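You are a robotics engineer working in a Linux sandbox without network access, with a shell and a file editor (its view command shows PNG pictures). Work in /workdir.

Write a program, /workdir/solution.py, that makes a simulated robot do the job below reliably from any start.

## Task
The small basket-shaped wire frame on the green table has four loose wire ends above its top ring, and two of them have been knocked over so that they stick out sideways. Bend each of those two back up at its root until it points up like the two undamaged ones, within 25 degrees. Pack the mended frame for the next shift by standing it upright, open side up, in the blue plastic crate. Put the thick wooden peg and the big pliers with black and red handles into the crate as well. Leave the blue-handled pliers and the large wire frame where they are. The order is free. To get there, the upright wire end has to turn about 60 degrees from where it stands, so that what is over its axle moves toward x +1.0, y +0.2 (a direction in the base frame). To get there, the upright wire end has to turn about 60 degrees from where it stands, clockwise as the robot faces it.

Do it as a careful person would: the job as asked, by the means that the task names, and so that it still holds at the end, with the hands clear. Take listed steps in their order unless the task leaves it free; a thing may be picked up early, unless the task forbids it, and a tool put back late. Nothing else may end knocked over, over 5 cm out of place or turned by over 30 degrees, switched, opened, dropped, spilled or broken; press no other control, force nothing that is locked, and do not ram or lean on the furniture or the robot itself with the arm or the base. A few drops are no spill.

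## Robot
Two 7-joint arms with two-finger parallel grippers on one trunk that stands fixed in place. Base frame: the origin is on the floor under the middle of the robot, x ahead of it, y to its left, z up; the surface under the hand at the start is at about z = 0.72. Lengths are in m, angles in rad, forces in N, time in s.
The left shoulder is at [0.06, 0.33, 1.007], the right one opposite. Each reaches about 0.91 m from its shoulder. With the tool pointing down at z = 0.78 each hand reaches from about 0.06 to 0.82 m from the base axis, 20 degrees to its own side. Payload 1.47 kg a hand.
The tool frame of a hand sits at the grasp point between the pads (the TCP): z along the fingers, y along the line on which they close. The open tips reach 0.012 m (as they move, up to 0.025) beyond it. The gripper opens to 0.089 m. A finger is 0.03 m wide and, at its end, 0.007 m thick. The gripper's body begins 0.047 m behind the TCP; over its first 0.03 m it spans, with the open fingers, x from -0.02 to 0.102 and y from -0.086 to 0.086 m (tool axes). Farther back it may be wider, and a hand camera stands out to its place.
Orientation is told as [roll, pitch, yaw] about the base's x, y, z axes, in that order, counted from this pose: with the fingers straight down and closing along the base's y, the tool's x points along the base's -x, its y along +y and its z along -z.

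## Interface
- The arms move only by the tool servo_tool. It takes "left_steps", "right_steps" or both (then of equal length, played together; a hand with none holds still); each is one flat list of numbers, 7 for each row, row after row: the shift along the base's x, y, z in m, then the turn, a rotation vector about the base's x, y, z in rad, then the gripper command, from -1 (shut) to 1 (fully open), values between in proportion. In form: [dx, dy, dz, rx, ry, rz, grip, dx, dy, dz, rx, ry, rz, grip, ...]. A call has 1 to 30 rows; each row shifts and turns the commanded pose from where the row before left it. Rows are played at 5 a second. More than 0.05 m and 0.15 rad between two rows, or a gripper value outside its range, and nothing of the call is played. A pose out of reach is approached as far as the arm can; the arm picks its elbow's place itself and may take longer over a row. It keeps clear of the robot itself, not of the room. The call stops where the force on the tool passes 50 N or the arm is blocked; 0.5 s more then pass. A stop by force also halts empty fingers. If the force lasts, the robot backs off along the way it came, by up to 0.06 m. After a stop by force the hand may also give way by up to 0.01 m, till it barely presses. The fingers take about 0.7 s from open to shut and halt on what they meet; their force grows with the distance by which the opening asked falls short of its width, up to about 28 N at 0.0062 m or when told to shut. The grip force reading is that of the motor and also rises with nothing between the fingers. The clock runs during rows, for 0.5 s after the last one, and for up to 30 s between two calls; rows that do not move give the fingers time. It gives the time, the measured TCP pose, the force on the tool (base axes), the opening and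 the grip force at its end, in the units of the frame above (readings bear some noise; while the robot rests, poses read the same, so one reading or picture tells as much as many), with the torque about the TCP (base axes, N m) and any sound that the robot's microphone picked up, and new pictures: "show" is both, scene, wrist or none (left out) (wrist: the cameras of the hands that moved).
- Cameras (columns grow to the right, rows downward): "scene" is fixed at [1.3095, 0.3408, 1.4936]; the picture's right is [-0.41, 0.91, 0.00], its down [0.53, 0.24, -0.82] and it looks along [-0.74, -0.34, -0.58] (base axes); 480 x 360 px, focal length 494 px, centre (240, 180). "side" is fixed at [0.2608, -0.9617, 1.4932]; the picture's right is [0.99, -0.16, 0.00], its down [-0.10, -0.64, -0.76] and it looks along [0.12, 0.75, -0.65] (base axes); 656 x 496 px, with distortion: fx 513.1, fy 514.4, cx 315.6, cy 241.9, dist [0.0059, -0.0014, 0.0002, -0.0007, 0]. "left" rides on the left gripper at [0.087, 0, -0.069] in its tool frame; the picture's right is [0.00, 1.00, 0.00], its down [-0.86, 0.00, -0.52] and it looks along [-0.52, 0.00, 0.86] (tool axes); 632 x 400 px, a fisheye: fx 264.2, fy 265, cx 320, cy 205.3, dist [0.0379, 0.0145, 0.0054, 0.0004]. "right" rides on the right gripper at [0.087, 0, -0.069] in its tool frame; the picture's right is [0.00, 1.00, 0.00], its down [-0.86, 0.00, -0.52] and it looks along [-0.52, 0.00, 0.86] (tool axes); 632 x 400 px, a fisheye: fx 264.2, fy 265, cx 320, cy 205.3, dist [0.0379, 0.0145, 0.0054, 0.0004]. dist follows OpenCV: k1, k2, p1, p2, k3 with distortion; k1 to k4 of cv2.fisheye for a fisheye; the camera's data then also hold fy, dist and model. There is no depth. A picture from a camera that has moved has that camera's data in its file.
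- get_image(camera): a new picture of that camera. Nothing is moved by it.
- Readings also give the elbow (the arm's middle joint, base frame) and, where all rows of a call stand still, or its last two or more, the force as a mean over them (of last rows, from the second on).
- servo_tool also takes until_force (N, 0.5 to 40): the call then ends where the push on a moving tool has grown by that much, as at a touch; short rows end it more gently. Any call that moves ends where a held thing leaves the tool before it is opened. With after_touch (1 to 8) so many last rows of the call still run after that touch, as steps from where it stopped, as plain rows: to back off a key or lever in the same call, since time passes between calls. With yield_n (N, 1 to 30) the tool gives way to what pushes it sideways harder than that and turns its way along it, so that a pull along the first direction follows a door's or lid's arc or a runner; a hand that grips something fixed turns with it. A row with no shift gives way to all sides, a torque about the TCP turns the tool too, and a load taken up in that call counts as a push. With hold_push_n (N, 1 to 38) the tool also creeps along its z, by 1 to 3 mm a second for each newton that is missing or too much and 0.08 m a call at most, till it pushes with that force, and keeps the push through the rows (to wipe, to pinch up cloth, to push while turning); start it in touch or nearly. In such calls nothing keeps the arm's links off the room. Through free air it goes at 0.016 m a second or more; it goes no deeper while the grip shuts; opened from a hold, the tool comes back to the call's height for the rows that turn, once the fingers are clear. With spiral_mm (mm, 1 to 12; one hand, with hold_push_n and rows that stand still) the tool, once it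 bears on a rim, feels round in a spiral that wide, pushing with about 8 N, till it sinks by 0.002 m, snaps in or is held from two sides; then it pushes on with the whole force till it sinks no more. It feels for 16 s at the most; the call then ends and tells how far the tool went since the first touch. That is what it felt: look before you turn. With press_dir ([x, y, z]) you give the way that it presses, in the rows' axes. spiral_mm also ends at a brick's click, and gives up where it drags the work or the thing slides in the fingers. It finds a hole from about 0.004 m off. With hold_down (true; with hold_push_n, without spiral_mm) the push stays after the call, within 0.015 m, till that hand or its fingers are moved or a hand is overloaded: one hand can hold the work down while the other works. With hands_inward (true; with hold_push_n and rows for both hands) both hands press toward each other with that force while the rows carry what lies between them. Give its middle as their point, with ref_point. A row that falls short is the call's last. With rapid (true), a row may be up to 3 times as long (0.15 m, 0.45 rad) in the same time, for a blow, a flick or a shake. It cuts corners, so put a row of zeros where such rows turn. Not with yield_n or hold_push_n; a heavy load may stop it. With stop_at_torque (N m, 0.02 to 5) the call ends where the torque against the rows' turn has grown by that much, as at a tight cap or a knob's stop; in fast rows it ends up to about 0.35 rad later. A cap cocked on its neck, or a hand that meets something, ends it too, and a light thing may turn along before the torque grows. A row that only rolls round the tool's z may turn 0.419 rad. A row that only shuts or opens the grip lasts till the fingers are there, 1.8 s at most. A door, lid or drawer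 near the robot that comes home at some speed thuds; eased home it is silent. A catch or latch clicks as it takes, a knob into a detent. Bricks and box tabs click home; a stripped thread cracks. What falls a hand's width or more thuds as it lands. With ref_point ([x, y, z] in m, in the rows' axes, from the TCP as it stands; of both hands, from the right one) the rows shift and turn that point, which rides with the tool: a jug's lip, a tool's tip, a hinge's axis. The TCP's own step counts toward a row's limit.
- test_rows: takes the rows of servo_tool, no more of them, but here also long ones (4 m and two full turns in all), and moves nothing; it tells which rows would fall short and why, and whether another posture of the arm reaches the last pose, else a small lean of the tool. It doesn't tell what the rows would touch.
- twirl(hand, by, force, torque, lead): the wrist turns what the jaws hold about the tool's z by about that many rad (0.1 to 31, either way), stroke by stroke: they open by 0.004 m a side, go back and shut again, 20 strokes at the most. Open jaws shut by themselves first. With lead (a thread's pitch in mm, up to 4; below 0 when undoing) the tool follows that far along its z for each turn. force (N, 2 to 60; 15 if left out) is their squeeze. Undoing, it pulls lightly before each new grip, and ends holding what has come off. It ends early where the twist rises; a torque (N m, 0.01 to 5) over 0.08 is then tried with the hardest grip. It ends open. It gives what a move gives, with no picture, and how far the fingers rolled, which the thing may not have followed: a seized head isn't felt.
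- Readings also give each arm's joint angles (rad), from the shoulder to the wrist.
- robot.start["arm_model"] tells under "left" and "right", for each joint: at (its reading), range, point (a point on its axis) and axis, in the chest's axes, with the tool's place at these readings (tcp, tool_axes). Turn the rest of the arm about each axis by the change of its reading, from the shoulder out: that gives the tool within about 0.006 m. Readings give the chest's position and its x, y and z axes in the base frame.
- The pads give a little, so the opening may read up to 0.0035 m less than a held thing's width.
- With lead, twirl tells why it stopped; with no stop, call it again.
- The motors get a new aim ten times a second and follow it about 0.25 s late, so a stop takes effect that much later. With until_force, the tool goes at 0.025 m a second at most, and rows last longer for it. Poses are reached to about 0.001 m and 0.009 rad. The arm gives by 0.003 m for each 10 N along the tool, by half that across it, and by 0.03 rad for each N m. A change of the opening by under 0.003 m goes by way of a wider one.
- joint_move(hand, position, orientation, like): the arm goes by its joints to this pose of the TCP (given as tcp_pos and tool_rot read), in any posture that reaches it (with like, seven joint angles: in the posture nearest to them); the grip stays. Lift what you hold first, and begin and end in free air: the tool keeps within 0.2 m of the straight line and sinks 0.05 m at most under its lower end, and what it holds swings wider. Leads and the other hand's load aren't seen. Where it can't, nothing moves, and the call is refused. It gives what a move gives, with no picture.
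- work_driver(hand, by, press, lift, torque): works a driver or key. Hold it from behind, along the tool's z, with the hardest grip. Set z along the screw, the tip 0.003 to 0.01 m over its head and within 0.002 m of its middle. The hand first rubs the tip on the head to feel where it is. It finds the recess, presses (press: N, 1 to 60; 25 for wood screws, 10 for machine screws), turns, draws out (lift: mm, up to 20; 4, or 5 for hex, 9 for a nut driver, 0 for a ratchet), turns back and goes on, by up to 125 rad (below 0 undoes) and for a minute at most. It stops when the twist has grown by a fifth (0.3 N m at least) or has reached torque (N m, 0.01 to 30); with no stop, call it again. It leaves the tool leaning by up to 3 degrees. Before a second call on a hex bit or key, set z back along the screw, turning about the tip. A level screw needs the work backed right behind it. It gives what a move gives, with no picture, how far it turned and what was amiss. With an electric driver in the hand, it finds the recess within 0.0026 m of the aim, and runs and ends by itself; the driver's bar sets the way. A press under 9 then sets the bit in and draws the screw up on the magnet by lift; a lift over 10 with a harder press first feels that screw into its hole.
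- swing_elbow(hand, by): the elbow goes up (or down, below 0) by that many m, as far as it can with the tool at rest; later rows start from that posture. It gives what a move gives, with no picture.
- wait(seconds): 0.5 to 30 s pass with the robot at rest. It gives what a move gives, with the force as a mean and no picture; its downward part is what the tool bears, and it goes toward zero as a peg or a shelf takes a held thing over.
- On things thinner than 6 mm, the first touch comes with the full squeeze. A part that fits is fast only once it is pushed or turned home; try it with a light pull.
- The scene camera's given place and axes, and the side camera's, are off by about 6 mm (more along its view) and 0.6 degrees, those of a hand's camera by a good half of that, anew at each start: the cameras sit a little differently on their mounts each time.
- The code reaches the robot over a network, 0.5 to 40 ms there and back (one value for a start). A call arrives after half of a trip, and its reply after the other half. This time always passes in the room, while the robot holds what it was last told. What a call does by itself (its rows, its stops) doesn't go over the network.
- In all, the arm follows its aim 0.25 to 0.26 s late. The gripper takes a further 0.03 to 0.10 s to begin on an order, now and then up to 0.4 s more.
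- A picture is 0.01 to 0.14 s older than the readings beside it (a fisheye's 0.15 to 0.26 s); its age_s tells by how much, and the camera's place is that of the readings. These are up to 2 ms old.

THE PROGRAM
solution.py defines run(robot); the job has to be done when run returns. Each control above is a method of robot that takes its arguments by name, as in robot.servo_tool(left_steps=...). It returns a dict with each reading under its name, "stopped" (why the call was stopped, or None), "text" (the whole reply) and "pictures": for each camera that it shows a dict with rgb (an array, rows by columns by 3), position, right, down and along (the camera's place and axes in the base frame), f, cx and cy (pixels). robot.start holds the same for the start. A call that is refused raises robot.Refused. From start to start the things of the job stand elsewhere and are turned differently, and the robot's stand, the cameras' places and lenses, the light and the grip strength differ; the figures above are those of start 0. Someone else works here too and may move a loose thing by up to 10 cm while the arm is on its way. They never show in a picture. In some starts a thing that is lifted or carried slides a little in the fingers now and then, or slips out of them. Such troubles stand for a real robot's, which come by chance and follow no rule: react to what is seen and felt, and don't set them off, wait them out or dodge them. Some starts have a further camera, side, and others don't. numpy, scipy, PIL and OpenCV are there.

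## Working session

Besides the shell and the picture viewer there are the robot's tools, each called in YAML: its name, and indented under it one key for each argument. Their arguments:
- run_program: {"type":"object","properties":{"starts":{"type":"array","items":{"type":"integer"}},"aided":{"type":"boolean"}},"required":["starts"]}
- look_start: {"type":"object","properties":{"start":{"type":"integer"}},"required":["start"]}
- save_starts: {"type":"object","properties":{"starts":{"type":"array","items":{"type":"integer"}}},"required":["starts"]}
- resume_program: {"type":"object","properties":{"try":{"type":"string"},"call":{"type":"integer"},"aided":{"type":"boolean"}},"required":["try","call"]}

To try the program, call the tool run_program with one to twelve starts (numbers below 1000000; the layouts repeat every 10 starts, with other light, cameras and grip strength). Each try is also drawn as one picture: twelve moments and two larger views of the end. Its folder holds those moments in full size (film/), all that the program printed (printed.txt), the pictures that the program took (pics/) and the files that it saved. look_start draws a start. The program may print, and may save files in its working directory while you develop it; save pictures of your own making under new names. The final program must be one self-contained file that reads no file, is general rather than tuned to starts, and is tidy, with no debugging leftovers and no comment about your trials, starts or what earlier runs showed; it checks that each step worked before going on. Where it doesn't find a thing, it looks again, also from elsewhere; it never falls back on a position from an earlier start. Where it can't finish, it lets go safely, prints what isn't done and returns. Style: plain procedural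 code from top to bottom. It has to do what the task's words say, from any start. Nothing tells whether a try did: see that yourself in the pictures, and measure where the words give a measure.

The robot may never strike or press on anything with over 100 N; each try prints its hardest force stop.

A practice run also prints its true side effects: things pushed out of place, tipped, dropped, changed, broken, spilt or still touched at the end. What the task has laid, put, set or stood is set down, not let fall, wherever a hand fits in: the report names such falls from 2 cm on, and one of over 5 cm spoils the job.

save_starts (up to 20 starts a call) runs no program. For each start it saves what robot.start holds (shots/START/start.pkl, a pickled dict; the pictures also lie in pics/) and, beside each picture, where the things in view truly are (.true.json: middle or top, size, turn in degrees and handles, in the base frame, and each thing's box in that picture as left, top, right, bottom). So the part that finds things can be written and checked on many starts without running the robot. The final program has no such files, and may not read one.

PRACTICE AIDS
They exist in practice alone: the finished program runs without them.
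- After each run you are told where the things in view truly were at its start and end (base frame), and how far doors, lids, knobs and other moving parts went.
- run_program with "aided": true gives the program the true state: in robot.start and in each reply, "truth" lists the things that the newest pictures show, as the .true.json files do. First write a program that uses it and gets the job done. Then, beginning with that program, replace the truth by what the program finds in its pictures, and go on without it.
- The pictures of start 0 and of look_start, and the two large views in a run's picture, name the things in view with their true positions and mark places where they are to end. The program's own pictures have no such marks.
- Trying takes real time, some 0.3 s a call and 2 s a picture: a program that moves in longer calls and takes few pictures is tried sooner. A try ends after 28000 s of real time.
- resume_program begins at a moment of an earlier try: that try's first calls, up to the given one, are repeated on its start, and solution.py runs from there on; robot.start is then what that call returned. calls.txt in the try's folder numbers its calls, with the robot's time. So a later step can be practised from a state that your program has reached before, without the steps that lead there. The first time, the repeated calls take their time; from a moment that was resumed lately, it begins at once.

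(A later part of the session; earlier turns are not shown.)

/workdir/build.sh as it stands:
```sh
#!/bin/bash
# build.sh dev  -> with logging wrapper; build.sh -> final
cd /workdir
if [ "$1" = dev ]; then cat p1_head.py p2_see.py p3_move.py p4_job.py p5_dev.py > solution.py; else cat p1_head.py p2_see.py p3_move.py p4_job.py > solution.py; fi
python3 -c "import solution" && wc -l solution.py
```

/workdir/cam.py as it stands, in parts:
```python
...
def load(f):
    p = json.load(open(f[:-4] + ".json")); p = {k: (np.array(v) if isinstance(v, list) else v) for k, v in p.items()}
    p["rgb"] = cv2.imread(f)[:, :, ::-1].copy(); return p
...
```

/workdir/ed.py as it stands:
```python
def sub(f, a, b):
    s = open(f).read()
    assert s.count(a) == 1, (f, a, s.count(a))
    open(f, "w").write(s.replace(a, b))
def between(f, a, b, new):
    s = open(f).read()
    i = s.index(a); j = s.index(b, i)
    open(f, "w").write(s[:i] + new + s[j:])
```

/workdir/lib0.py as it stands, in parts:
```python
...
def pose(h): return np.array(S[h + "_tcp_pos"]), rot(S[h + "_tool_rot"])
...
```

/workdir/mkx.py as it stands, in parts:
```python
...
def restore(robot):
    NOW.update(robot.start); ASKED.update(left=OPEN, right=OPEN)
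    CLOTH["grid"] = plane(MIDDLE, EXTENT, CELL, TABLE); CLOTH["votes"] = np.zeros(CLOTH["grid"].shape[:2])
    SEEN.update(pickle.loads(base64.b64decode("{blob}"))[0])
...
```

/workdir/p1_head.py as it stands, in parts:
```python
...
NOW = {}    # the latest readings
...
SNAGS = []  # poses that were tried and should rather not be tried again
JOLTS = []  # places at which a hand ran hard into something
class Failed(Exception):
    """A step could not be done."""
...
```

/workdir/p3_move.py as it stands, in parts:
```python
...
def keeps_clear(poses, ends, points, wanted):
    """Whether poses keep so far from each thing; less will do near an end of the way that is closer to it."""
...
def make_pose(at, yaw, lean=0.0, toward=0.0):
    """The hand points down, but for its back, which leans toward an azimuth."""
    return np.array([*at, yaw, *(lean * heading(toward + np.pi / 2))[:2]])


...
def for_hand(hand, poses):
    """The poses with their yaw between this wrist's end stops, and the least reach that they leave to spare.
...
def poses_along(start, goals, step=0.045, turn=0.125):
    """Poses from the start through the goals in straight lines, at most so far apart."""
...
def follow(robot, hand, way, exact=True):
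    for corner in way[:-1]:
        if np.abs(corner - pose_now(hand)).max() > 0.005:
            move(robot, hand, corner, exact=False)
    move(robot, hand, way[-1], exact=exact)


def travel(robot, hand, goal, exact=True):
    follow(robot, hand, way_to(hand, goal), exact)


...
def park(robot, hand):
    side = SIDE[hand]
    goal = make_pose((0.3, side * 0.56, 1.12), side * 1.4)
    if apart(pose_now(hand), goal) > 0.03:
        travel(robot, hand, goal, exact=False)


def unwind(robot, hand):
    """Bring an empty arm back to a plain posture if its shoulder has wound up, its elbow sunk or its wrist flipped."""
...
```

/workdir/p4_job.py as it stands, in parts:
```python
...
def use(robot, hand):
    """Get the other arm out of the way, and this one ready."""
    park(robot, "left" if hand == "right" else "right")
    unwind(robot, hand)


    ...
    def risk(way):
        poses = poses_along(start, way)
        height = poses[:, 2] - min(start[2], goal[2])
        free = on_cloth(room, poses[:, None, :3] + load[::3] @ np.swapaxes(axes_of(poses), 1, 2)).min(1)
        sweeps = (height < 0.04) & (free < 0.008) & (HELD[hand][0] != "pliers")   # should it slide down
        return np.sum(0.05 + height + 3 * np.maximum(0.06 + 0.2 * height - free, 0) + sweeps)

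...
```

```bash
cd /workdir && python3 - <<'E'
from ed import *
f='p4_job.py'
between(f,'    for way in sorted([plain, *ways], key=risk):','def confirm_crate','''    risks = np.array([risk(way) for way in ways]) / risk(plain)
    for wanted, share in ((0.02, 1.0), (0.008, 0.6)):   # a tight way has to be much the lesser risk
        for i in np.argsort(risks)[:np.sum(risks < share)]:
            poses = poses_along(start, ways[i])
            if for_hand(hand, poses)[1] > 0 and all(keeps_clear(some, (start, goal), points, wanted)
                                                    for some in (poses[::4], poses)):
                return follow(robot, hand, ways[i])
    return follow(robot, hand, plain)


''')
E
./build.sh dev; sed -n '/^def carry/,/^def confirm_crate/p' p4_job.py; (python3 t15.py 1 4 > /tmp/a.txt 2>&1 &  python3 t15.py 8 0 > /tmp/b.txt 2>&1; wait); cat /tmp/a.txt /tmp/b.txt | cut -c1-260
```

```text
1465 solution.py
def carry(robot, hand, goal):
    """Take what a hand holds to a pose, low and over bare cloth for as much of the way as can be."""
    start, load = pose_now(hand), load_points(hand)
    room = np.minimum(bare_room(), gap(CLOTH["grid"] + 0.02 * UP))

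    def risk(way):
        poses = poses_along(start, way)
        height = poses[:, 2] - min(start[2], goal[2])
        free = on_cloth(room, poses[:, None, :3] + load[::3] @ np.swapaxes(axes_of(poses), 1, 2)).min(1)
        sweeps = (height < 0.04) & (free < 0.008) & (HELD[hand][0] != "pliers")   # should it slide down
        return np.sum(0.05 + height + 3 * np.maximum(0.06 + 0.2 * height - free, 0) + sweeps)

    points = np.vstack([hand_points(HELD[hand][3]), load])
    stops = plane((start + goal) / 2, np.abs(goal - start)[:2] / 2 + 0.1, 0.02, 0).reshape(-1, 3)
    plain = way_to(hand, goal)
    ways = [[np.array([*at[:2], start[2], *first[3:]]), np.array([*at[:2], goal[2], *second[3:]]), goal]
            for at in [start, *stops[on_cloth(room, stops) > 0.012]]
            for first, second in ((start, start), (start, goal), (goal, goal))]
    risks = np.array([risk(way) for way in ways]) / risk(plain)
    for wanted, share in ((0.02, 1.0), (0.008, 0.6)):   # a tight way has to be much the lesser risk
        for i in np.argsort(risks)[:np.sum(risks < share)]:
            poses = poses_along(start, ways[i])
            if for_hand(hand, poses)[1] > 0 and all(keeps_clear(some, (start, goal), points, wanted)
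                                                    for some in (poses[::4], poses)):
                return follow(robot, hand, ways[i])
    return follow(robot, hand, plain)


def confirm_crate(robot, hand):
L1 | pli r bot 0.018 > [ 0.49 -0.16] r0.025 zmax 0.04 turn 0.0 1s | pli l bot 0.025 > C[-0.06  0.01] r0.014 zmax 0.24 turn 0.1 1s
   spots 12 1s | fra l rin 0.012 > [ 0.55 -0.12] r0.025 zmax 0.04 turn 0.7 0s [[('r', 70, 0.02, (0.058))], [('l', -52, 0.02, (0.019))]]
   | fra l rin 0.009 > C[0.07 0.  ] r0.025 zmax 0.22 turn 0.3 0s | peg l asl 0.025 > C[-0.12 -0.04] r0.002 zmax 0.24 turn 1.1 1s
L4 | pli r bot 0.025 > [ 0.39 -0.22] r0.025 zmax 0.04 turn 0.3 0s | pli l bot 0.025 > C[-0.06 -0.01] r0.014 zmax 0.24 turn 0.3 0s
   spots 12 8s | fra l rin 0.012 > [ 0.51 -0.18] r0.022 zmax 0.16 turn 1.0 0s [[('r', 90, 0.02, (0.028))], [('l', -70, 0.02, (0.046))]]
   | fra l rin 0.009 > C[0.07 0.  ] r0.025 zmax 0.22 turn 0.0 1s | peg l str 0.025 > C[-0.13 -0.02] r0.021 zmax 0.24 turn 3.1 1s
L8 | pli r bot 0.024 > [ 0.41 -0.22] r0.025 zmax 0.04 turn 0.0 1s | pli l bot 0.025 > C[-0.06 -0.01] r0.014 zmax 0.24 turn 0.6 0s
   spots 12 2s | fra l rin 0.012 > [ 0.49 -0.16] r0.025 zmax 0.04 turn 1.0 0s [[('r', 70, 0.02, (0.081))], [('l', -70, 0.02, (0.051))]]
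   | fra l rin 0.009 > C[ 0.07 -0.  ] r0.025 zmax 0.22 turn 0.0 1s | peg l str 0.025 > C[-0.13 -0.04] r0.009 zmax 0.24 turn 1.6 1s
L0 | peg l str 0.025 > C[-0.13 -0.04] r0.009 zmax 0.24 turn 1.8 1s | pli r one 0.008 > [ 0.43 -0.26] r0.025 zmax 0.04 turn 0.0 0s | pli l bot 0.025 > C[-0.05 -0.01] r0.012 zmax 0.24 turn 0.1 0s
   spots 12 2s | fra l rin 0.012 > [ 0.57 -0.2 ] r0.025 zmax 0.04 turn 0.3 0s [[('l', 52, 0.02, (0.024))], [('r', 90, (0.017), (0.057))]]
   | fra l rin 0.009 > C[ 0.07 -0.  ] r0.022 zmax 0.22 turn 0.2 0s
```

```bash
cd /workdir && cat mkx.py; cat x6.py | head -30; cat > x7.py <<'E'
def run(robot):
    restore(robot)
    print("before", NOW["left_joint angles"], NOW["left_tcp_pos"])
    unwind(robot, "left")
    print("after", NOW["left_joint angles"], NOW["left_tcp_pos"], NOW["left_tool_rot"])
E
python3 mkx.py 027_start33 146 x7.py
```

```text
"""mkx.py RUN CALL body.py : experiment = sources + restored SEEN + body"""
import sys,pickle,base64
exec(open('/workdir/dev.py').read())
P=runpics(sys.argv[1]); n=int(sys.argv[2]); k=min(m for m in P if m>n)
blob=base64.b64encode(pickle.dumps((P[k]['seen'],))).decode()
src=''.join(open(f).read() for f in ('p1_head.py','p2_see.py','p3_move.py','p4_job.py'))
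src+=f'''

import pickle, base64
def restore(robot):
    NOW.update(robot.start); ASKED.update(left=OPEN, right=OPEN)
    CLOTH["grid"] = plane(MIDDLE, EXTENT, CELL, TABLE); CLOTH["votes"] = np.zeros(CLOTH["grid"].shape[:2])
    SEEN.update(pickle.loads(base64.b64decode("{blob}"))[0])
'''
open('solution.py','w').write(src+open(sys.argv[3]).read())
print('seen from pic',k,{a:np.round(b['at'],3) for a,b in P[k]['seen'].items()})
def hinges(robot):
    r = robot.get_image(camera=hands()[0]); out = []
    for t in r["truth"]:
        if t["name"].startswith("upright wire end"): out.append((t["name"][17:] or "root", np.round(t["pivot"][:2], 2).tolist(), t["now"]))
        if t["name"] == "small started wire frame": out.append((t["centre"], t.get("yaw"), t.get("tilt")))
    return out
_fr = first_reachable
def first_reachable(robot, plans, needed=True):
    p = _fr(robot, plans, needed)
    if p and len(p["poses"]) > 3: print("plan", p["hand"], np.degrees(p["label"]), round(p["room"], 3), round(p["spare"], 3), np.round(p["poses"][1], 2))
    return p
_pl = play
def play(robot, hand, rows, **o):
    s = _pl(robot, hand, rows, **o)
    if ASKED[hand] == 0: print("  ", s, NOW[hand + "_grip_width"], NOW[hand + "_ft_force"], NOW[hand + "_moment"], hinges(robot) if hand == hands()[0] else "")
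    return s
def run(robot):
    global PINCHES, GIVE
    restore(robot); GIVE = np.radians(2)
    PINCHES = ((50, 35), (60, 20), (60, 35), (75, 15), (90, 0))
    for index in (1, 2):
        for h in SIDE:
            plans = stroke_plans(h, index, [1.0])
            for p in plans[:5]:
                rows = rows_along(h, poses_along(pose_now(h), p["poses"], 0.3, 0.8))
                r = robot.test_rows(**{h + "_steps": sum(rows, [])})
                print(index, h, np.round(np.degrees(p["label"])), round(p["room"], 3), round(p["spare"], 3), np.round(p["poses"][1, 3:], 2), len(rows), [r[k][:170] for k in r if "fall short" in k])
    PINCHES = ((50, 35),)
    bend(robot, 1)Traceback (most recent call last):
  File "/workdir/mkx.py", line 4, in <module>
    P=runpics(sys.argv[1]); n=int(sys.argv[2]); k=min(m for m in P if m>n)
                                                  ~~~^^^^^^^^^^^^^^^^^^^^^
ValueError: min() iterable argument is empty
```

resume_program:
  try: "027_start33"
  call: 146

```text
start 33: the program ran to its end; ended at 258 s after 6 calls; force stops 0; side effects: none; picture: runs/028_start33/film.png
truly, at the start (base frame, m): small started wire frame middle [0.54, 0.0, 0.77], turned 180.0 degrees; crate top [0.581, 0.309, 0.733], turned 180.0 degrees; thick wooden mandrel middle [0.574, -0.229, 0.78], turned 136.0 degrees; combination pliers middle [0.298, -0.547, 0.728], turned -63.0 degrees; raised wire end tip middle [0.514, -0.443, 0.987], turned to -0.0 degrees (shut 0.0, open 178.0); raised wire end middle middle [0.495, -0.458, 0.977], turned to 0.0 degrees (shut 0.0, open 178.0); raised wire end middle [0.48, -0.467, 0.966], turned to -0.0 degrees (shut 0.0, open 178.0); pliers handle middle [0.343, 0.062, 0.726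], turned to 6.0 degrees (shut 0.0, open 32.0); small blue pliers middle [0.319, 0.05, 0.727], turned -85.0 degrees; plastic crate middle [0.581, 0.308, 0.806], turned 180.0 degrees; short cut length of wire middle [0.304, 0.36, 0.721]
truly, at the end (base frame, m): small started wire frame middle [0.51, -0.057, 0.77], turned -120.0 degrees; crate top [0.581, 0.309, 0.733], turned 180.0 degrees; thick wooden mandrel middle [0.574, -0.229, 0.78], turned 136.0 degrees; combination pliers middle [0.512, 0.295, 0.742], turned -89.0 degrees; raised wire end middle [0.48, -0.467, 0.966], turned to -0.0 degrees (shut 0.0, open 178.0); raised wire end middle middle [0.495, -0.458, 0.977], turned to 0.0 degrees (shut 0.0, open 178.0); raised wire end tip middle [0.514, -0.443, 0.987], turned to -0.0 degrees (shut 0.0, open 178.0); middle cut length of wire middle [0.339, 0.38, 0.721]; short cut length of wire middle [0.304, 0.36, 0.721]; long cut length of wire middle [0.27, 0.395, 0.721]; plastic crate middle [0.581, 0.308, 0.806], turned 180.0 degrees; pliers handle middle [0.536, 0.309, 0.741], turned to 0.0 degrees (shut 0.0, open 32.0); straight wire end tip middle [0.493, -0.348, 0.869], turned to -0.0 degrees (shut 0.0, open 178.0); short hooked wire end middle middle [0.682, -0.51, 0.988], turned to 0.0 degrees (shut 0.0, open 178.0); short hooked wire end tip middle [0.693, -0.511, 0.997], turned to -0.0 degrees (shut 0.0, open 178.0); large wire frame middle [0.606, -0.516, 0.87], turned 180.0 degrees
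truly, parts that move: raised wire end tip turns from 0 (shut) to 178 (open) degrees: -0 at the start, -0 to -0 on the way, -0 at the end; raised wire end middle turns from 0 (shut) to 178 (open) degrees: 0 at the start, 0 to 0 on the way, 0 at the end; raised wire end turns from 0 (shut) to 178 (open) degrees: -0 at the start, -0 to -0 on the way, -0 at the end; pliers handle turns from 0 (shut) to 32 (open) degrees: 6 at the start, -0 to 6 on the way, 0 at the end; pliers handle turns from 0 (shut) to 32 (open) degrees: 1 at the start, 1 to 1 on the way, 1 at the end; pliers handle turns from 0 (shut) to 32 (open) degrees: 6 at the start, 6 to 6 on the way, 6 at the end; short hooked wire end middle turns from 0 (shut) to 178 (open) degrees: 0 at the start, 0 to 0 on the way, 0 at the end; loose rib end tip turns from 0 (shut) to 178 (open) degrees: -0 at the start, -0 to -0 on the way, -0 at the end
Trouble: the left arm does not get up
Trouble: the left arm does not get up
Not done: packing the pliers
Not done: packing the peg
Not done: the wire ends do not all stand up
Not done: packing the frame
```

```bash
cd /workdir; sed -i 's/k=min(m for m in P if m>n)/k=min([m for m in P if m>n] or [max(P)])/' mkx.py; python3 - <<'E'
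import pickle
J=pickle.load(open('/workdir/runs/028_start33/joints.pkl','rb'))
for n,k,r in J: print(n,k[:5],r['left_tcp_pos'],r['left_tool_rot'],r['left_joint angles'],r['left_elbow'])
s=pickle.load(open('/workdir/shots/0/start.pkl','rb'))
m=s['arm_model']['left']; print(m if not isinstance(m,dict) else {k:(v if k!='joints' else [j['range'] for j in v]) for k,v in m.items()})
E
cat runs/028_start33/log.txt | cut -c1-200
```

```text
1 servo [0.4502, -0.0095, 0.9539] [-0.19, 0.459, 0.243] [0.396, 1.075, 0.478, 0.593, -3.081, -1.656, 0.956] [0.3082, 0.1999, 1.1068]
2 servo [0.4472, -0.0078, 0.9633] [-0.188, 0.468, 0.264] [0.382, 1.038, 0.478, 0.637, -3.063, -1.648, 0.976] [0.3074, 0.2044, 1.1146]
3 servo [0.4455, -0.0057, 0.982] [-0.244, 0.38, 0.091] [0.398, 0.981, 0.459, 0.658, -3.081, -1.651, 0.826] [0.3021, 0.2033, 1.1297]
4 servo [0.4432, -0.0037, 0.9922] [-0.244, 0.38, 0.1] [0.393, 0.955, 0.456, 0.674, -3.07, -1.656, 0.836] [0.2961, 0.2074, 1.1393]
5 servo [0.354, 0.3399, 1.0711] [0.08, -0.155, -2.939] [-0.375, 0.003, 0.264, 1.78, -3.049, -1.504, -3.06] [0.1128, 0.3365, 1.2982]
6 servo [0.3542, 0.3398, 1.071] [0.08, -0.155, -2.939] [-0.375, 0.003, 0.264, 1.78, -3.049, -1.504, -3.058] [0.1128, 0.3365, 1.2982]
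{'at': [1.21876, -0.47752, -0.49393, 1.98496, -0.21974, 1.58389, -2.3719], 'range': [[-3.05433, 3.05433], [-2.02458, 2.05949], [-3.05433, 3.05433], [-0.05236, 3.15905], [-3.05433, 3.05433], [-1.65806, 3.10669], [-3.05433, 3.05433]], 'point': [[0.06, 0.33, 0.0], [0.06, 0.33, 0.0], [0.0136, 0.4564, 0.2602], [0.0511, 0.4265, 0.2815], [0.308, 0.2009, 0.3616], [0.308, 0.2009, 0.3616], [0.3626, 0.148, 0.2646]], 'axis': [[0.0, 0.0, -1.0], [0.9387, 0.3447, 0.0], [0.1584, -0.4314, -0.8881], [0.6814, 0.6987, -0.2179], [-0.7179, 0.696, -0.0131], [0.6961, 0.718, 0.0], [0.0, 0.0, 1.0]], 'slides': [False, False, False, False, False, False, False], 'tcp': [0.3626, 0.148, 0.1148], 'tool_axes': [[-1.0, 0.0003, 0.0], [0.0003, 1.0, 0.0], [0.0, 0.0, -1.0]]}
[250] survey FAILED the left arm does not get up
[252] survey FAILED the left arm does not get up
```

```bash
cd /workdir && python3 - <<'E'
from ed import *
f='p3_move.py'
between(f,'    for high in (make_pose(at, yaw)','    like = [','''    high = make_pose(at, yaw)
    if joints[5] < 0:   # a flipped wrist bends too little to point down from up there
        high = np.array([*at, *pose[3:]]) + make_pose((0, 0, 0), 0, -0.7, azimuth)
    travel(robot, hand, high, exact=False)
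    if NOW[hand + "_tcp_pos"][2] < at[2] - 0.06:   # a move by the joints swings wide
        raise Failed(f"the {hand} arm does not get up")
''')
E
python3 mkx.py 027_start33 146 x7.py
```

```text
seen from pic 141 {'crate': array([0.58 , 0.308, 0.72 ]), 'big frame': array([ 0.575, -0.499,  0.72 ]), 'peg': array([ 0.578, -0.227,  0.72 ]), 'pliers': array([0.518, 0.3  , 0.733]), 'frame': array([ 0.513, -0.056,  0.72 ])}
```

resume_program:
  try: "027_start33"
  call: 146

```text
start 33: the program ran to its end; ended at 254 s after 2 calls; force stops 0; side effects: none; picture: runs/029_start33/film.png
truly, at the start (base frame, m): small started wire frame middle [0.54, 0.0, 0.77], turned 180.0 degrees; crate top [0.581, 0.309, 0.733], turned 180.0 degrees; thick wooden mandrel middle [0.574, -0.229, 0.78], turned 136.0 degrees; combination pliers middle [0.298, -0.547, 0.728], turned -63.0 degrees; raised wire end tip middle [0.514, -0.443, 0.987], turned to -0.0 degrees (shut 0.0, open 178.0); raised wire end middle middle [0.495, -0.458, 0.977], turned to 0.0 degrees (shut 0.0, open 178.0); raised wire end middle [0.48, -0.467, 0.966], turned to -0.0 degrees (shut 0.0, open 178.0); pliers handle middle [0.343, 0.062, 0.726], turned to 6.0 degrees (shut 0.0, open 32.0); small blue pliers middle [0.319, 0.05, 0.727], turned -85.0 degrees; plastic crate middle [0.581, 0.308, 0.806], turned 180.0 degrees; short cut length of wire middle [0.304, 0.36, 0.721]
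truly, at the end (base frame, m): upright wire end middle [0.485, -0.147, 0.823], turned to -60.0 degrees (shut 0.0, open 178.0); small started wire frame middle [0.51, -0.057, 0.77], turned -120.0 degrees; crate top [0.581, 0.309, 0.733], turned 180.0 degrees; thick wooden mandrel middle [0.574, -0.229, 0.78], turned 136.0 degrees; combination pliers middle [0.512, 0.295, 0.742], turned -89.0 degrees; raised wire end middle [0.48, -0.467, 0.966], turned to -0.0 degrees (shut 0.0, open 178.0); raised wire end middle middle [0.495, -0.458, 0.977], turned to 0.0 degrees (shut 0.0, open 178.0); raised wire end tip middle [0.514, -0.443, 0.987], turned to -0.0 degrees (shut 0.0, open 178.0); upright wire end tip middle [0.597, -0.082, 0.879], turned to -0.0 degrees (shut 0.0, open 178.0); upright wire end middle middle [0.594, -0.082, 0.851], turned to -0.0 degrees (shut 0.0, open 178.0); upright wire end middle middle [0.479, -0.165, 0.833], turned to -0.0 degrees (shut 0.0, open 178.0); upright wire end tip middle [0.472, -0.189, 0.845], turned to -0.0 degrees (shut 0.0, open 178.0); upright wire end middle [0.594, -0.081, 0.828], turned to -0.0 degrees (shut 0.0, open 178.0); straight wire end tip middle [0.493, -0.348, 0.869], turned to -0.0 degrees (shut 0.0, open 178.0); straight wire end middle middle [0.499, -0.354, 0.86], turned to -0.0 degrees (shut 0.0, open 178.0); straight wire end middle [0.505, -0.358, 0.855], turned to -0.0 degrees (shut 0.0, open 178.0)
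truly, parts that move: raised wire end tip turns from 0 (shut) to 178 (open) degrees: -0 at the start, -0 to -0 on the way, -0 at the end; raised wire end middle turns from 0 (shut) to 178 (open) degrees: 0 at the start, 0 to 0 on the way, 0 at the end; raised wire end turns from 0 (shut) to 178 (open) degrees: -0 at the start, -0 to -0 on the way, -0 at the end; pliers handle turns from 0 (shut) to 32 (open) degrees: 6 at the start, 6 to 6 on the way, 6 at the end; upright wire end turns from 0 (shut) to 178 (open) degrees: -60 at the start, -60 to -60 on the way, -60 at the end; upright wire end tip turns from 0 (shut) to 178 (open) degrees: -0 at the start, -0 to -0 on the way, -0 at the end; upright wire end middle turns from 0 (shut) to 178 (open) degrees: -0 at the start, -0 to -0 on the way, -0 at the end; upright wire end middle turns from 0 (shut) to 178 (open) degrees: -0 at the start, -0 to -0 on the way, -0 at the end
before [0.37, 1.189, 0.494, 0.564, -3.033, -1.635, 1.244] [0.4526, -0.0115, 0.9096]
after [0.77, 0.136, -0.059, 1.326, 0.007, 1.679, 2.555] [0.4367, 0.0015, 1.1573] [0.0, 0.0, -1.297]
```

```bash
cd /workdir && python3 - <<'E'
from ed import *
sub('p4_job.py','''    park(robot, "left" if hand == "right" else "right")
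    unwind(robot, hand)
''','''    other = "left" if hand == "right" else "right"
    unwind(robot, other)
    park(robot, other)
    unwind(robot, hand)
''')
E
./build.sh dev
```

```text
1467 solution.py
```

run_program:
  starts: [32,33,36,38,41,44,45,47]

```text
start 32: the program ran to its end; ended at 432 s after 256 calls; force stops 0; side effects: none; picture: runs/030_start32/film.png
truly, at the start (base frame, m): small started wire frame middle [0.59, 0.0, 0.77], turned 180.0 degrees; crate top [0.631, 0.309, 0.733], turned 180.0 degrees; thick wooden mandrel middle [0.625, -0.155, 0.78], turned -143.0 degrees; combination pliers middle [0.364, -0.282, 0.728], turned -82.0 degrees; upright wire end tip middle [0.556, 0.141, 0.85], turned to -0.0 degrees (shut 0.0, open 178.0); upright wire end middle middle [0.563, 0.113, 0.836], turned to 0.0 degrees (shut 0.0, open 178.0); raised wire end tip middle [0.564, -0.443, 0.987], turned to -0.0 degrees (shut 0.0, open 178.0); raised wire end middle middle [0.545, -0.458, 0.977], turned to 0.0 degrees (shut 0.0, open 178.0); small blue pliers middle [0.369, 0.05, 0.727], turned -85.0 degrees; pliers handle middle [0.393, 0.062, 0.726], turned to 6.0 degrees (shut 0.0, open 32.0); pliers handle middle [0.388, -0.264, 0.728], turned to 1.0 degrees (shut 0.0, open 32.0); upright wire end tip middle [0.677, 0.021, 0.882], turned to -0.0 degrees (shut 0.0, open 178.0); short cut length of wire middle [0.354, 0.36, 0.721]
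truly, at the end (base frame, m): small started wire frame middle [0.702, 0.299, 0.784], turned -149.0 degrees; crate top [0.631, 0.309, 0.733], turned 180.0 degrees; thick wooden mandrel middle [0.504, 0.325, 0.793], turned 52.0 degrees; combination pliers middle [0.562, 0.289, 0.741], turned -90.0 degrees; raised wire end middle [0.53, -0.467, 0.966], turned to -0.0 degrees (shut 0.0, open 178.0); raised wire end middle middle [0.545, -0.458, 0.977], turned to 0.0 degrees (shut 0.0, open 178.0); raised wire end tip middle [0.564, -0.443, 0.987], turned to -0.0 degrees (shut 0.0, open 178.0); steel parts dish middle [0.38, 0.73, 0.741], turned 180.0 degrees; long cut length of wire middle [0.32, 0.395, 0.721]; wire S-hook middle [0.46, 0.62, 0.722], turned -55.0 degrees; middle cut length of wire middle [0.389, 0.38, 0.721]; upright wire end tip middle [0.638, 0.361, 0.899], turned to 0.1 degrees (shut 0.0, open 178.0)
truly, parts that move: upright wire end tip turns from 0 (shut) to 178 (open) degrees: -0 at the start, -0 to -0 on the way, -0 at the end; upright wire end middle turns from 0 (shut) to 178 (open) degrees: 0 at the start, -0.2 to 0 on the way, -0 at the end; raised wire end tip turns from 0 (shut) to 178 (open) degrees: -0 at the start, -0 to -0 on the way, -0 at the end; raised wire end middle turns from 0 (shut) to 178 (open) degrees: 0 at the start, 0 to 0 on the way, 0 at the end; pliers handle turns from 0 (shut) to 32 (open) degrees: 6 at the start, 6 to 6 on the way, 6 at the end; pliers handle turns from 0 (shut) to 32 (open) degrees: 1 at the start, -0 to 1 on the way, -0 at the end; upright wire end tip turns from 0 (shut) to 178 (open) degrees: -0 at the start, -0 to -0 on the way, -0 at the end; pliers handle turns from 0 (shut) to 32 (open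) degrees: 6 at the start, -0 to 6 on the way, -0 at the end

start 33: the program ran to its end; ended at 470 s after 285 calls; force stops 0; side effects: none; picture: runs/030_start33/film.png
truly, at the start (base frame, m): small started wire frame middle [0.54, 0.0, 0.77], turned 180.0 degrees; crate top [0.581, 0.309, 0.733], turned 180.0 degrees; thick wooden mandrel middle [0.574, -0.229, 0.78], turned 136.0 degrees; combination pliers middle [0.298, -0.547, 0.728], turned -63.0 degrees; raised wire end tip middle [0.514, -0.443, 0.987], turned to -0.0 degrees (shut 0.0, open 178.0); raised wire end middle middle [0.495, -0.458, 0.977], turned to 0.0 degrees (shut 0.0, open 178.0); raised wire end middle [0.48, -0.467, 0.966], turned to -0.0 degrees (shut 0.0, open 178.0); pliers handle middle [0.343, 0.062, 0.726], turned to 6.0 degrees (shut 0.0, open 32.0); small blue pliers middle [0.319, 0.05, 0.727], turned -85.0 degrees; plastic crate middle [0.581, 0.308, 0.806], turned 180.0 degrees; short cut length of wire middle [0.304, 0.36, 0.721]
truly, at the end (base frame, m): small started wire frame middle [0.654, 0.307, 0.784], turned 123.0 degrees; crate top [0.581, 0.309, 0.733], turned 180.0 degrees; thick wooden mandrel middle [0.447, 0.286, 0.793], turned 16.0 degrees; combination pliers middle [0.512, 0.295, 0.741], turned -89.0 degrees; raised wire end middle [0.48, -0.467, 0.966], turned to -0.0 degrees (shut 0.0, open 178.0); raised wire end middle middle [0.495, -0.458, 0.977], turned to 0.0 degrees (shut 0.0, open 178.0); raised wire end tip middle [0.514, -0.443, 0.987], turned to -0.0 degrees (shut 0.0, open 178.0); straight wire end tip middle [0.493, -0.348, 0.869], turned to -0.0 degrees (shut 0.0, open 178.0); short hooked wire end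 middle middle [0.682, -0.51, 0.988], turned to 0.0 degrees (shut 0.0, open 178.0); short hooked wire end tip middle [0.693, -0.511, 0.997], turned to -0.0 degrees (shut 0.0, open 178.0); large wire frame middle [0.606, -0.516, 0.87], turned 180.0 degrees; upright wire end tip middle [0.59, 0.366, 0.89], turned to 1.3 degrees (shut 0.0, open 178.0); wire S-hook middle [0.41, 0.62, 0.722], turned -55.0 degrees; steel parts dish middle [0.33, 0.73, 0.741], turned 180.0 degrees; middle cut length of wire middle [0.339, 0.38, 0.721]; small wire hoop middle [0.5, 0.53, 0.721], turned 180.0 degrees
truly, parts that move: raised wire end tip turns from 0 (shut) to 178 (open) degrees: -0 at the start, -0 to -0 on the way, -0 at the end; raised wire end middle turns from 0 (shut) to 178 (open) degrees: 0 at the start, 0 to 0 on the way, 0 at the end; raised wire end turns from 0 (shut) to 178 (open) degrees: -0 at the start, -0 to -0 on the way, -0 at the end; pliers handle turns from 0 (shut) to 32 (open) degrees: 6 at the start, 0 to 6 on the way, -0 at the end; pliers handle turns from 0 (shut) to 32 (open) degrees: 1 at the start, 1 to 1 on the way, 1 at the end; pliers handle turns from 0 (shut) to 32 (open) degrees: 6 at the start, 6 to 6 on the way, 6 at the end; short hooked wire end middle turns from 0 (shut) to 178 (open) degrees: 0 at the start, 0 to 0 on the way, 0 at the end; short hooked wire end tip turns from 0 (shut) to 178 (open) degrees: -0 at the start, -0 to -0 on the way, -0 at the end

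start 36: the program ran to its end; ended at 397 s after 261 calls; force stops 0; side effects: none; picture: runs/030_start36/film.png
truly, at the start (base frame, m): small started wire frame middle [0.54, 0.05, 0.77], turned 180.0 degrees; crate top [0.581, 0.359, 0.733], turned 180.0 degrees; thick wooden mandrel middle [0.571, -0.105, 0.78], turned 142.0 degrees; combination pliers middle [0.315, -0.305, 0.728], turned -89.0 degrees; upright wire end middle middle [0.513, 0.163, 0.836], turned to 0.0 degrees (shut 0.0, open 178.0)
truly, at the end (base frame, m): small started wire frame middle [0.65, 0.357, 0.784], turned -148.0 degrees; crate top [0.581, 0.359, 0.733], turned 180.0 degrees; thick wooden mandrel middle [0.447, 0.394, 0.793], turned -128.0 degrees; combination pliers middle [0.512, 0.343, 0.741], turned -89.0 degrees; raised wire end middle [0.48, -0.417, 0.966], turned to -0.0 degrees (shut 0.0, open 178.0); raised wire end middle middle [0.495, -0.408, 0.977], turned to 0.0 degrees (shut 0.0, open 178.0); raised wire end tip middle [0.514, -0.393, 0.987], turned to -0.0 degrees (shut 0.0, open 178.0); upright wire end tip middle [0.587, 0.418, 0.9], turned to 0.1 degrees (shut 0.0, open 178.0); straight wire end tip middle [0.493, -0.298, 0.869], turned to -0.0 degrees (shut 0.0, open 178.0); upright wire end middle middle [0.588, 0.417, 0.868], turned to 0.2 degrees (shut 0.0, open 178.0); straight wire end middle middle [0.499, -0.304, 0.86], turned to -0.0 degrees (shut 0.0, open 178.0); short hooked wire end middle middle [0.682, -0.46, 0.988], turned to 0.0 degrees (shut 0.0, open 178.0); long cut length of wire middle [0.27, 0.445, 0.721]; short hooked wire end tip middle [0.693, -0.461, 0.997], turned to -0.0 degrees (shut 0.0, open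 178.0); middle cut length of wire middle [0.339, 0.43, 0.721]; large wire frame middle [0.606, -0.466, 0.87], turned 180.0 degrees
truly, parts that move: upright wire end middle turns from 0 (shut) to 178 (open) degrees: 0 at the start, 0 to 0.2 on the way, 0.2 at the end; pliers handle turns from 0 (shut) to 32 (open) degrees: 6 at the start, 0 to 6 on the way, -0 at the end; raised wire end turns from 0 (shut) to 178 (open) degrees: -0 at the start, -0 to -0 on the way, -0 at the end; raised wire end middle turns from 0 (shut) to 178 (open) degrees: 0 at the start, 0 to 0 on the way, 0 at the end; raised wire end tip turns from 0 (shut) to 178 (open) degrees: -0 at the start, -0 to -0 on the way, -0 at the end; short hooked wire end middle turns from 0 (shut) to 178 (open) degrees: 0 at the start, 0 to 0 on the way, 0 at the end; short hooked wire end tip turns from 0 (shut) to 178 (open) degrees: -0 at the start, -0 to -0 on the way, -0 at the end; upright wire end turns from 0 (shut) to 178 (open) degrees: -60 at the start, -60 to 1.4 on the way, 1.4 at the end
Trouble: the picture does not show the pliers between the fingers

start 38: the program ran to its end; ended at 499 s after 296 calls; force stops 0; side effects: none; picture: runs/030_start38/film.png
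truly, at the start (base frame, m): small started wire frame middle [0.54, 0.0, 0.77], turned 180.0 degrees; crate top [0.581, 0.309, 0.733], turned 180.0 degrees; thick wooden mandrel middle [0.31, -0.09, 0.78], turned 34.0 degrees; combination pliers middle [0.294, -0.616, 0.728], turned -122.0 degrees; raised wire end tip middle [0.514, -0.443, 0.987], turned to -0.0 degrees (shut 0.0, open 178.0); raised wire end middle middle [0.495, -0.458, 0.977], turned to 0.0 degrees (shut 0.0, open 178.0); pliers handle middle [0.343, 0.062, 0.726], turned to 6.0 degrees (shut 0.0, open 32.0); small blue pliers middle [0.319, 0.05, 0.727], turned -85.0 degrees; plastic crate middle [0.581, 0.308, 0.806], turned 180.0 degrees; short cut length of wire middle [0.304, 0.36, 0.721]
truly, at the end (base frame, m): small started wire frame middle [0.654, 0.296, 0.784], turned -147.0 degrees; crate top [0.581, 0.309, 0.733], turned 180.0 degrees; thick wooden mandrel middle [0.451, 0.265, 0.793], turned 34.0 degrees; combination pliers middle [0.514, 0.292, 0.741], turned -90.0 degrees; raised wire end middle [0.48, -0.467, 0.966], turned to -0.0 degrees (shut 0.0, open 178.0); raised wire end middle middle [0.495, -0.458, 0.977], turned to 0.0 degrees (shut 0.0, open 178.0); raised wire end tip middle [0.514, -0.443, 0.987], turned to -0.0 degrees (shut 0.0, open 178.0); short hooked wire end middle middle [0.682, -0.51, 0.988], turned to 0.0 degrees (shut 0.0, open 178.0); short hooked wire end tip middle [0.693, -0.511, 0.997], turned to -0.0 degrees (shut 0.0, open 178.0); large wire frame middle [0.606, -0.516, 0.87], turned 180.0 degrees; upright wire end tip middle [0.589, 0.357, 0.899], turned to 0.1 degrees (shut 0.0, open 178.0); wire S-hook middle [0.41, 0.62, 0.722], turned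 -55.0 degrees; steel parts dish middle [0.33, 0.73, 0.741], turned 180.0 degrees; long cut length of wire middle [0.27, 0.395, 0.721]; upright wire end middle middle [0.59, 0.355, 0.868], turned to 0.2 degrees (shut 0.0, open 178.0); middle cut length of wire middle [0.339, 0.38, 0.721]
truly, parts that move: raised wire end tip turns from 0 (shut) to 178 (open) degrees: -0 at the start, -0 to -0 on the way, -0 at the end; raised wire end middle turns from 0 (shut) to 178 (open) degrees: 0 at the start, 0 to 0 on the way, 0 at the end; pliers handle turns from 0 (shut) to 32 (open) degrees: 6 at the start, -0 to 6 on the way, -0 at the end; pliers handle turns from 0 (shut) to 32 (open) degrees: 6 at the start, 6 to 6 on the way, 6 at the end; pliers handle turns from 0 (shut) to 32 (open) degrees: 1 at the start, 1 to 1 on the way, 1 at the end; short hooked wire end middle turns from 0 (shut) to 178 (open) degrees: 0 at the start, 0 to 0 on the way, 0 at the end; raised wire end turns from 0 (shut) to 178 (open) degrees: -0 at the start, -0 to -0 on the way, -0 at the end; short hooked wire end tip turns from 0 (shut) to 178 (open) degrees: -0 at the start, -0 to -0 on the way, -0 at the end

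start 41: the program ran to its end; ended at 552 s after 336 calls; force stops 0; side effects: none; picture: runs/030_start41/film.png
truly, at the start (base frame, m): small started wire frame middle [0.64, 0.05, 0.77], turned -180.0 degrees; crate top [0.681, 0.359, 0.733], turned 180.0 degrees; thick wooden mandrel middle [0.737, -0.137, 0.78], turned -18.0 degrees; combination pliers middle [0.397, -0.518, 0.728], turned 86.0 degrees; small blue pliers middle [0.419, 0.1, 0.727], turned -85.0 degrees
truly, at the end (base frame, m): small started wire frame middle [0.75, 0.358, 0.784], turned -147.0 degrees; crate top [0.681, 0.359, 0.733], turned 180.0 degrees; thick wooden mandrel middle [0.556, 0.318, 0.793], turned 7.0 degrees; combination pliers middle [0.631, 0.371, 0.742], turned 91.0 degrees; raised wire end middle [0.58, -0.416, 0.966], turned to -0.0 degrees (shut 0.0, open 178.0); raised wire end middle middle [0.595, -0.408, 0.977], turned to 0.0 degrees (shut 0.0, open 178.0); raised wire end tip middle [0.615, -0.393, 0.987], turned to -0.0 degrees (shut 0.0, open 178.0); long cut length of wire middle [0.37, 0.445, 0.721]; short cut length of wire middle [0.404, 0.41, 0.721]; middle cut length of wire middle [0.439, 0.43, 0.721]
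truly, parts that move: pliers handle turns from 0 (shut) to 32 (open) degrees: 1 at the start, -0 to 6 on the way, 0 at the end; pliers handle turns from 0 (shut) to 32 (open) degrees: 1 at the start, 1 to 1 on the way, 1 at the end; pliers handle turns from 0 (shut) to 32 (open) degrees: 6 at the start, 6 to 6 on the way, 6 at the end; raised wire end middle turns from 0 (shut) to 178 (open) degrees: 0 at the start, 0 to 0 on the way, 0 at the end; raised wire end tip turns from 0 (shut) to 178 (open) degrees: -0 at the start, -0 to -0 on the way, -0 at the end; upright wire end tip turns from 0 (shut) to 178 (open) degrees: -0 at the start, -0 to -0 on the way, -0 at the end; upright wire end middle turns from 0 (shut) to 178 (open) degrees: 0 at the start, 0 to 0.1 on the way, -0 at the end; upright wire end tip turns from 0 (shut) to 178 (open) degrees: -0 at the start, -0 to -0 on the way, -0 at the end
Trouble: the picture does not show the pliers between the fingers
Trouble: the pliers slipped out of the fingers
Trouble: the peg slipped out of the fingers

start 44: the program ran to its end; ended at 457 s after 286 calls; force stops 0; side effects: none; picture: runs/030_start44/film.png
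truly, at the start (base frame, m): small started wire frame middle [0.54, 0.0, 0.77], turned 180.0 degrees; crate top [0.581, 0.309, 0.733], turned 180.0 degrees; thick wooden mandrel middle [0.529, -0.196, 0.78], turned 122.0 degrees; combination pliers middle [0.261, -0.501, 0.728], turned -91.0 degrees; raised wire end tip middle [0.514, -0.443, 0.987], turned to -0.0 degrees (shut 0.0, open 178.0); raised wire end middle middle [0.495, -0.458, 0.977], turned to 0.0 degrees (shut 0.0, open 178.0); raised wire end middle [0.48, -0.467, 0.966], turned to -0.0 degrees (shut 0.0, open 178.0); pliers handle middle [0.343, 0.062, 0.726], turned to 6.0 degrees (shut 0.0, open 32.0); small blue pliers middle [0.319, 0.05, 0.727], turned -85.0 degrees; plastic crate middle [0.581, 0.308, 0.806], turned 180.0 degrees; short cut length of wire middle [0.304, 0.36, 0.721]
truly, at the end (base frame, m): small started wire frame middle [0.655, 0.314, 0.784], turned -152.0 degrees; crate top [0.581, 0.309, 0.733], turned 180.0 degrees; thick wooden mandrel middle [0.446, 0.286, 0.793], turned 47.0 degrees; combination pliers middle [0.512, 0.289, 0.741], turned -90.0 degrees; raised wire end middle [0.48, -0.467, 0.966], turned to -0.0 degrees (shut 0.0, open 178.0); raised wire end middle middle [0.495, -0.458, 0.977], turned to 0.0 degrees (shut 0.0, open 178.0); raised wire end tip middle [0.514, -0.443, 0.987], turned to -0.0 degrees (shut 0.0, open 178.0); short hooked wire end middle middle [0.682, -0.51, 0.988], turned to 0.0 degrees (shut 0.0, open 178.0); upright wire end tip middle [0.597, 0.378, 0.9], turned to 0.1 degrees (shut 0.0, open 178.0); short hooked wire end tip middle [0.693, -0.511, 0.997], turned to -0.0 degrees (shut 0.0, open 178.0); large wire frame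 middle [0.606, -0.516, 0.87], turned 180.0 degrees; wire S-hook middle [0.41, 0.62, 0.722], turned -55.0 degrees; steel parts dish middle [0.33, 0.73, 0.741], turned 180.0 degrees; upright wire end middle middle [0.598, 0.378, 0.868], turned to 0.2 degrees (shut 0.0, open 178.0); long cut length of wire middle [0.27, 0.395, 0.721]; middle cut length of wire middle [0.339, 0.38, 0.721]
truly, parts that move: raised wire end tip turns from 0 (shut) to 178 (open) degrees: -0 at the start, -0 to -0 on the way, -0 at the end; raised wire end middle turns from 0 (shut) to 178 (open) degrees: 0 at the start, 0 to 0 on the way, 0 at the end; raised wire end turns from 0 (shut) to 178 (open) degrees: -0 at the start, -0 to -0 on the way, -0 at the end; pliers handle turns from 0 (shut) to 32 (open) degrees: 6 at the start, -0 to 6 on the way, -0 at the end; pliers handle turns from 0 (shut) to 32 (open) degrees: 1 at the start, 1 to 1 on the way, 1 at the end; pliers handle turns from 0 (shut) to 32 (open) degrees: 6 at the start, 6 to 6 on the way, 6 at the end; short hooked wire end middle turns from 0 (shut) to 178 (open) degrees: 0 at the start, 0 to 0 on the way, 0 at the end; short hooked wire end tip turns from 0 (shut) to 178 (open) degrees: -0 at the start, -0 to -0 on the way, -0 at the end
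Trouble: the pliers slipped out of the fingers

start 45: the program ran to its end; ended at 612 s after 376 calls; force stops 0; side effects: none; picture: runs/030_start45/film.png
truly, at the start (base frame, m): small started wire frame middle [0.66, -0.125, 0.77], turned 164.0 degrees; crate top [0.711, 0.233, 0.733], turned 173.0 degrees; thick wooden mandrel middle [0.415, -0.231, 0.78], turned -4.0 degrees; combination pliers middle [0.394, -0.612, 0.728], turned -94.0 degrees; raised wire end tip middle [0.614, -0.493, 0.987], turned to -0.0 degrees (shut 0.0, open 178.0); small blue pliers middle [0.419, 0.0, 0.727], turned -85.0 degrees
truly, at the end (base frame, m): small started wire frame middle [0.782, 0.226, 0.784], turned -154.0 degrees; crate top [0.71, 0.234, 0.733], turned 173.0 degrees; thick wooden mandrel middle [0.575, 0.212, 0.793], turned -113.0 degrees; combination pliers middle [0.64, 0.235, 0.742], turned -90.0 degrees; raised wire end middle middle [0.595, -0.508, 0.977], turned to 0.0 degrees (shut 0.0, open 178.0); raised wire end tip middle [0.614, -0.493, 0.987], turned to -0.0 degrees (shut 0.0, open 178.0); steel parts dish middle [0.43, 0.68, 0.741], turned 180.0 degrees; wire S-hook middle [0.51, 0.57, 0.722], turned -55.0 degrees
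truly, parts that move: raised wire end tip turns from 0 (shut) to 178 (open) degrees: -0 at the start, -0 to -0 on the way, -0 at the end; pliers handle turns from 0 (shut) to 32 (open) degrees: 1 at the start, 0.6 to 9.8 on the way, 0.6 at the end; pliers handle turns from 0 (shut) to 32 (open) degrees: 6 at the start, 6 to 6 on the way, 6 at the end; pliers handle turns from 0 (shut) to 32 (open) degrees: 1 at the start, 1 to 1 on the way, 1 at the end; raised wire end turns from 0 (shut) to 178 (open) degrees: -0 at the start, -0 to -0 on the way, -0 at the end; raised wire end middle turns from 0 (shut) to 178 (open) degrees: 0 at the start, 0 to 0 on the way, 0 at the end; short hooked wire end middle turns from 0 (shut) to 178 (open) degrees: 0 at the start, 0 to 0 on the way, 0 at the end; upright wire end tip turns from 0 (shut) to 178 (open) degrees: -0 at the start, -0 to -0 on the way, -0 at the end
Trouble: the peg slipped out of the fingers
Trouble: the peg slipped out of the fingers
Trouble: the pliers slipped out of the fingers
Trouble: the pliers slipped out of the fingers
Trouble: the pliers slipped out of the fingers

start 47: the program ran to its end; ended at 523 s after 305 calls; force stops 0; side effects: none; picture: runs/030_start47/film.png
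truly, at the start (base frame, m): small started wire frame middle [0.567, -0.018, 0.77], turned 172.0 degrees; crate top [0.631, 0.309, 0.733], turned 180.0 degrees; thick wooden mandrel middle [0.664, -0.195, 0.78], turned 72.0 degrees; combination pliers middle [0.346, -0.542, 0.728], turned -81.0 degrees; raised wire end tip middle [0.564, -0.443, 0.987], turned to -0.0 degrees (shut 0.0, open 178.0); raised wire end middle middle [0.545, -0.458, 0.977], turned to 0.0 degrees (shut 0.0, open 178.0); small blue pliers middle [0.369, 0.05, 0.727], turned -85.0 degrees; pliers handle middle [0.393, 0.062, 0.726], turned to 6.0 degrees (shut 0.0, open 32.0)
truly, at the end (base frame, m): small started wire frame middle [0.703, 0.305, 0.784], turned -148.0 degrees; crate top [0.631, 0.309, 0.733], turned 180.0 degrees; thick wooden mandrel middle [0.499, 0.267, 0.793], turned 133.0 degrees; combination pliers middle [0.558, 0.292, 0.741], turned -89.0 degrees; raised wire end middle [0.53, -0.467, 0.966], turned to -0.0 degrees (shut 0.0, open 178.0); raised wire end middle middle [0.545, -0.458, 0.977], turned to 0.0 degrees (shut 0.0, open 178.0); raised wire end tip middle [0.564, -0.443, 0.987], turned to -0.0 degrees (shut 0.0, open 178.0); straight wire end tip middle [0.543, -0.348, 0.869], turned to -0.0 degrees (shut 0.0, open 178.0); steel parts dish middle [0.38, 0.73, 0.741], turned 180.0 degrees; long cut length of wire middle [0.32, 0.395, 0.721]; wire S-hook middle [0.46, 0.62, 0.722], turned -55.0 degrees; middle cut length of wire middle [0.389, 0.38, 0.721]; upright wire end tip middle [0.64, 0.365, 0.9], turned to 0.2 degrees (shut 0.0, open 178.0); short cut length of wire middle [0.354, 0.36, 0.721]
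truly, parts that move: raised wire end tip turns from 0 (shut) to 178 (open) degrees: -0 at the start, -0 to -0 on the way, -0 at the end; raised wire end middle turns from 0 (shut) to 178 (open) degrees: 0 at the start, 0 to 0 on the way, 0 at the end; pliers handle turns from 0 (shut) to 32 (open) degrees: 6 at the start, -0 to 6 on the way, -0 at the end; pliers handle turns from 0 (shut) to 32 (open) degrees: 1 at the start, 1 to 1 on the way, 1 at the end; pliers handle turns from 0 (shut) to 32 (open) degrees: 6 at the start, 6 to 6 on the way, 6 at the end; raised wire end turns from 0 (shut) to 178 (open) degrees: -0 at the start, -0 to -0 on the way, -0 at the end; short hooked wire end middle turns from 0 (shut) to 178 (open) degrees: 0 at the start, 0 to 0 on the way, 0 at the end; upright wire end tip turns from 0 (shut) to 178 (open) degrees: -0 at the start, -0 to -0 on the way, -0 at the end
```

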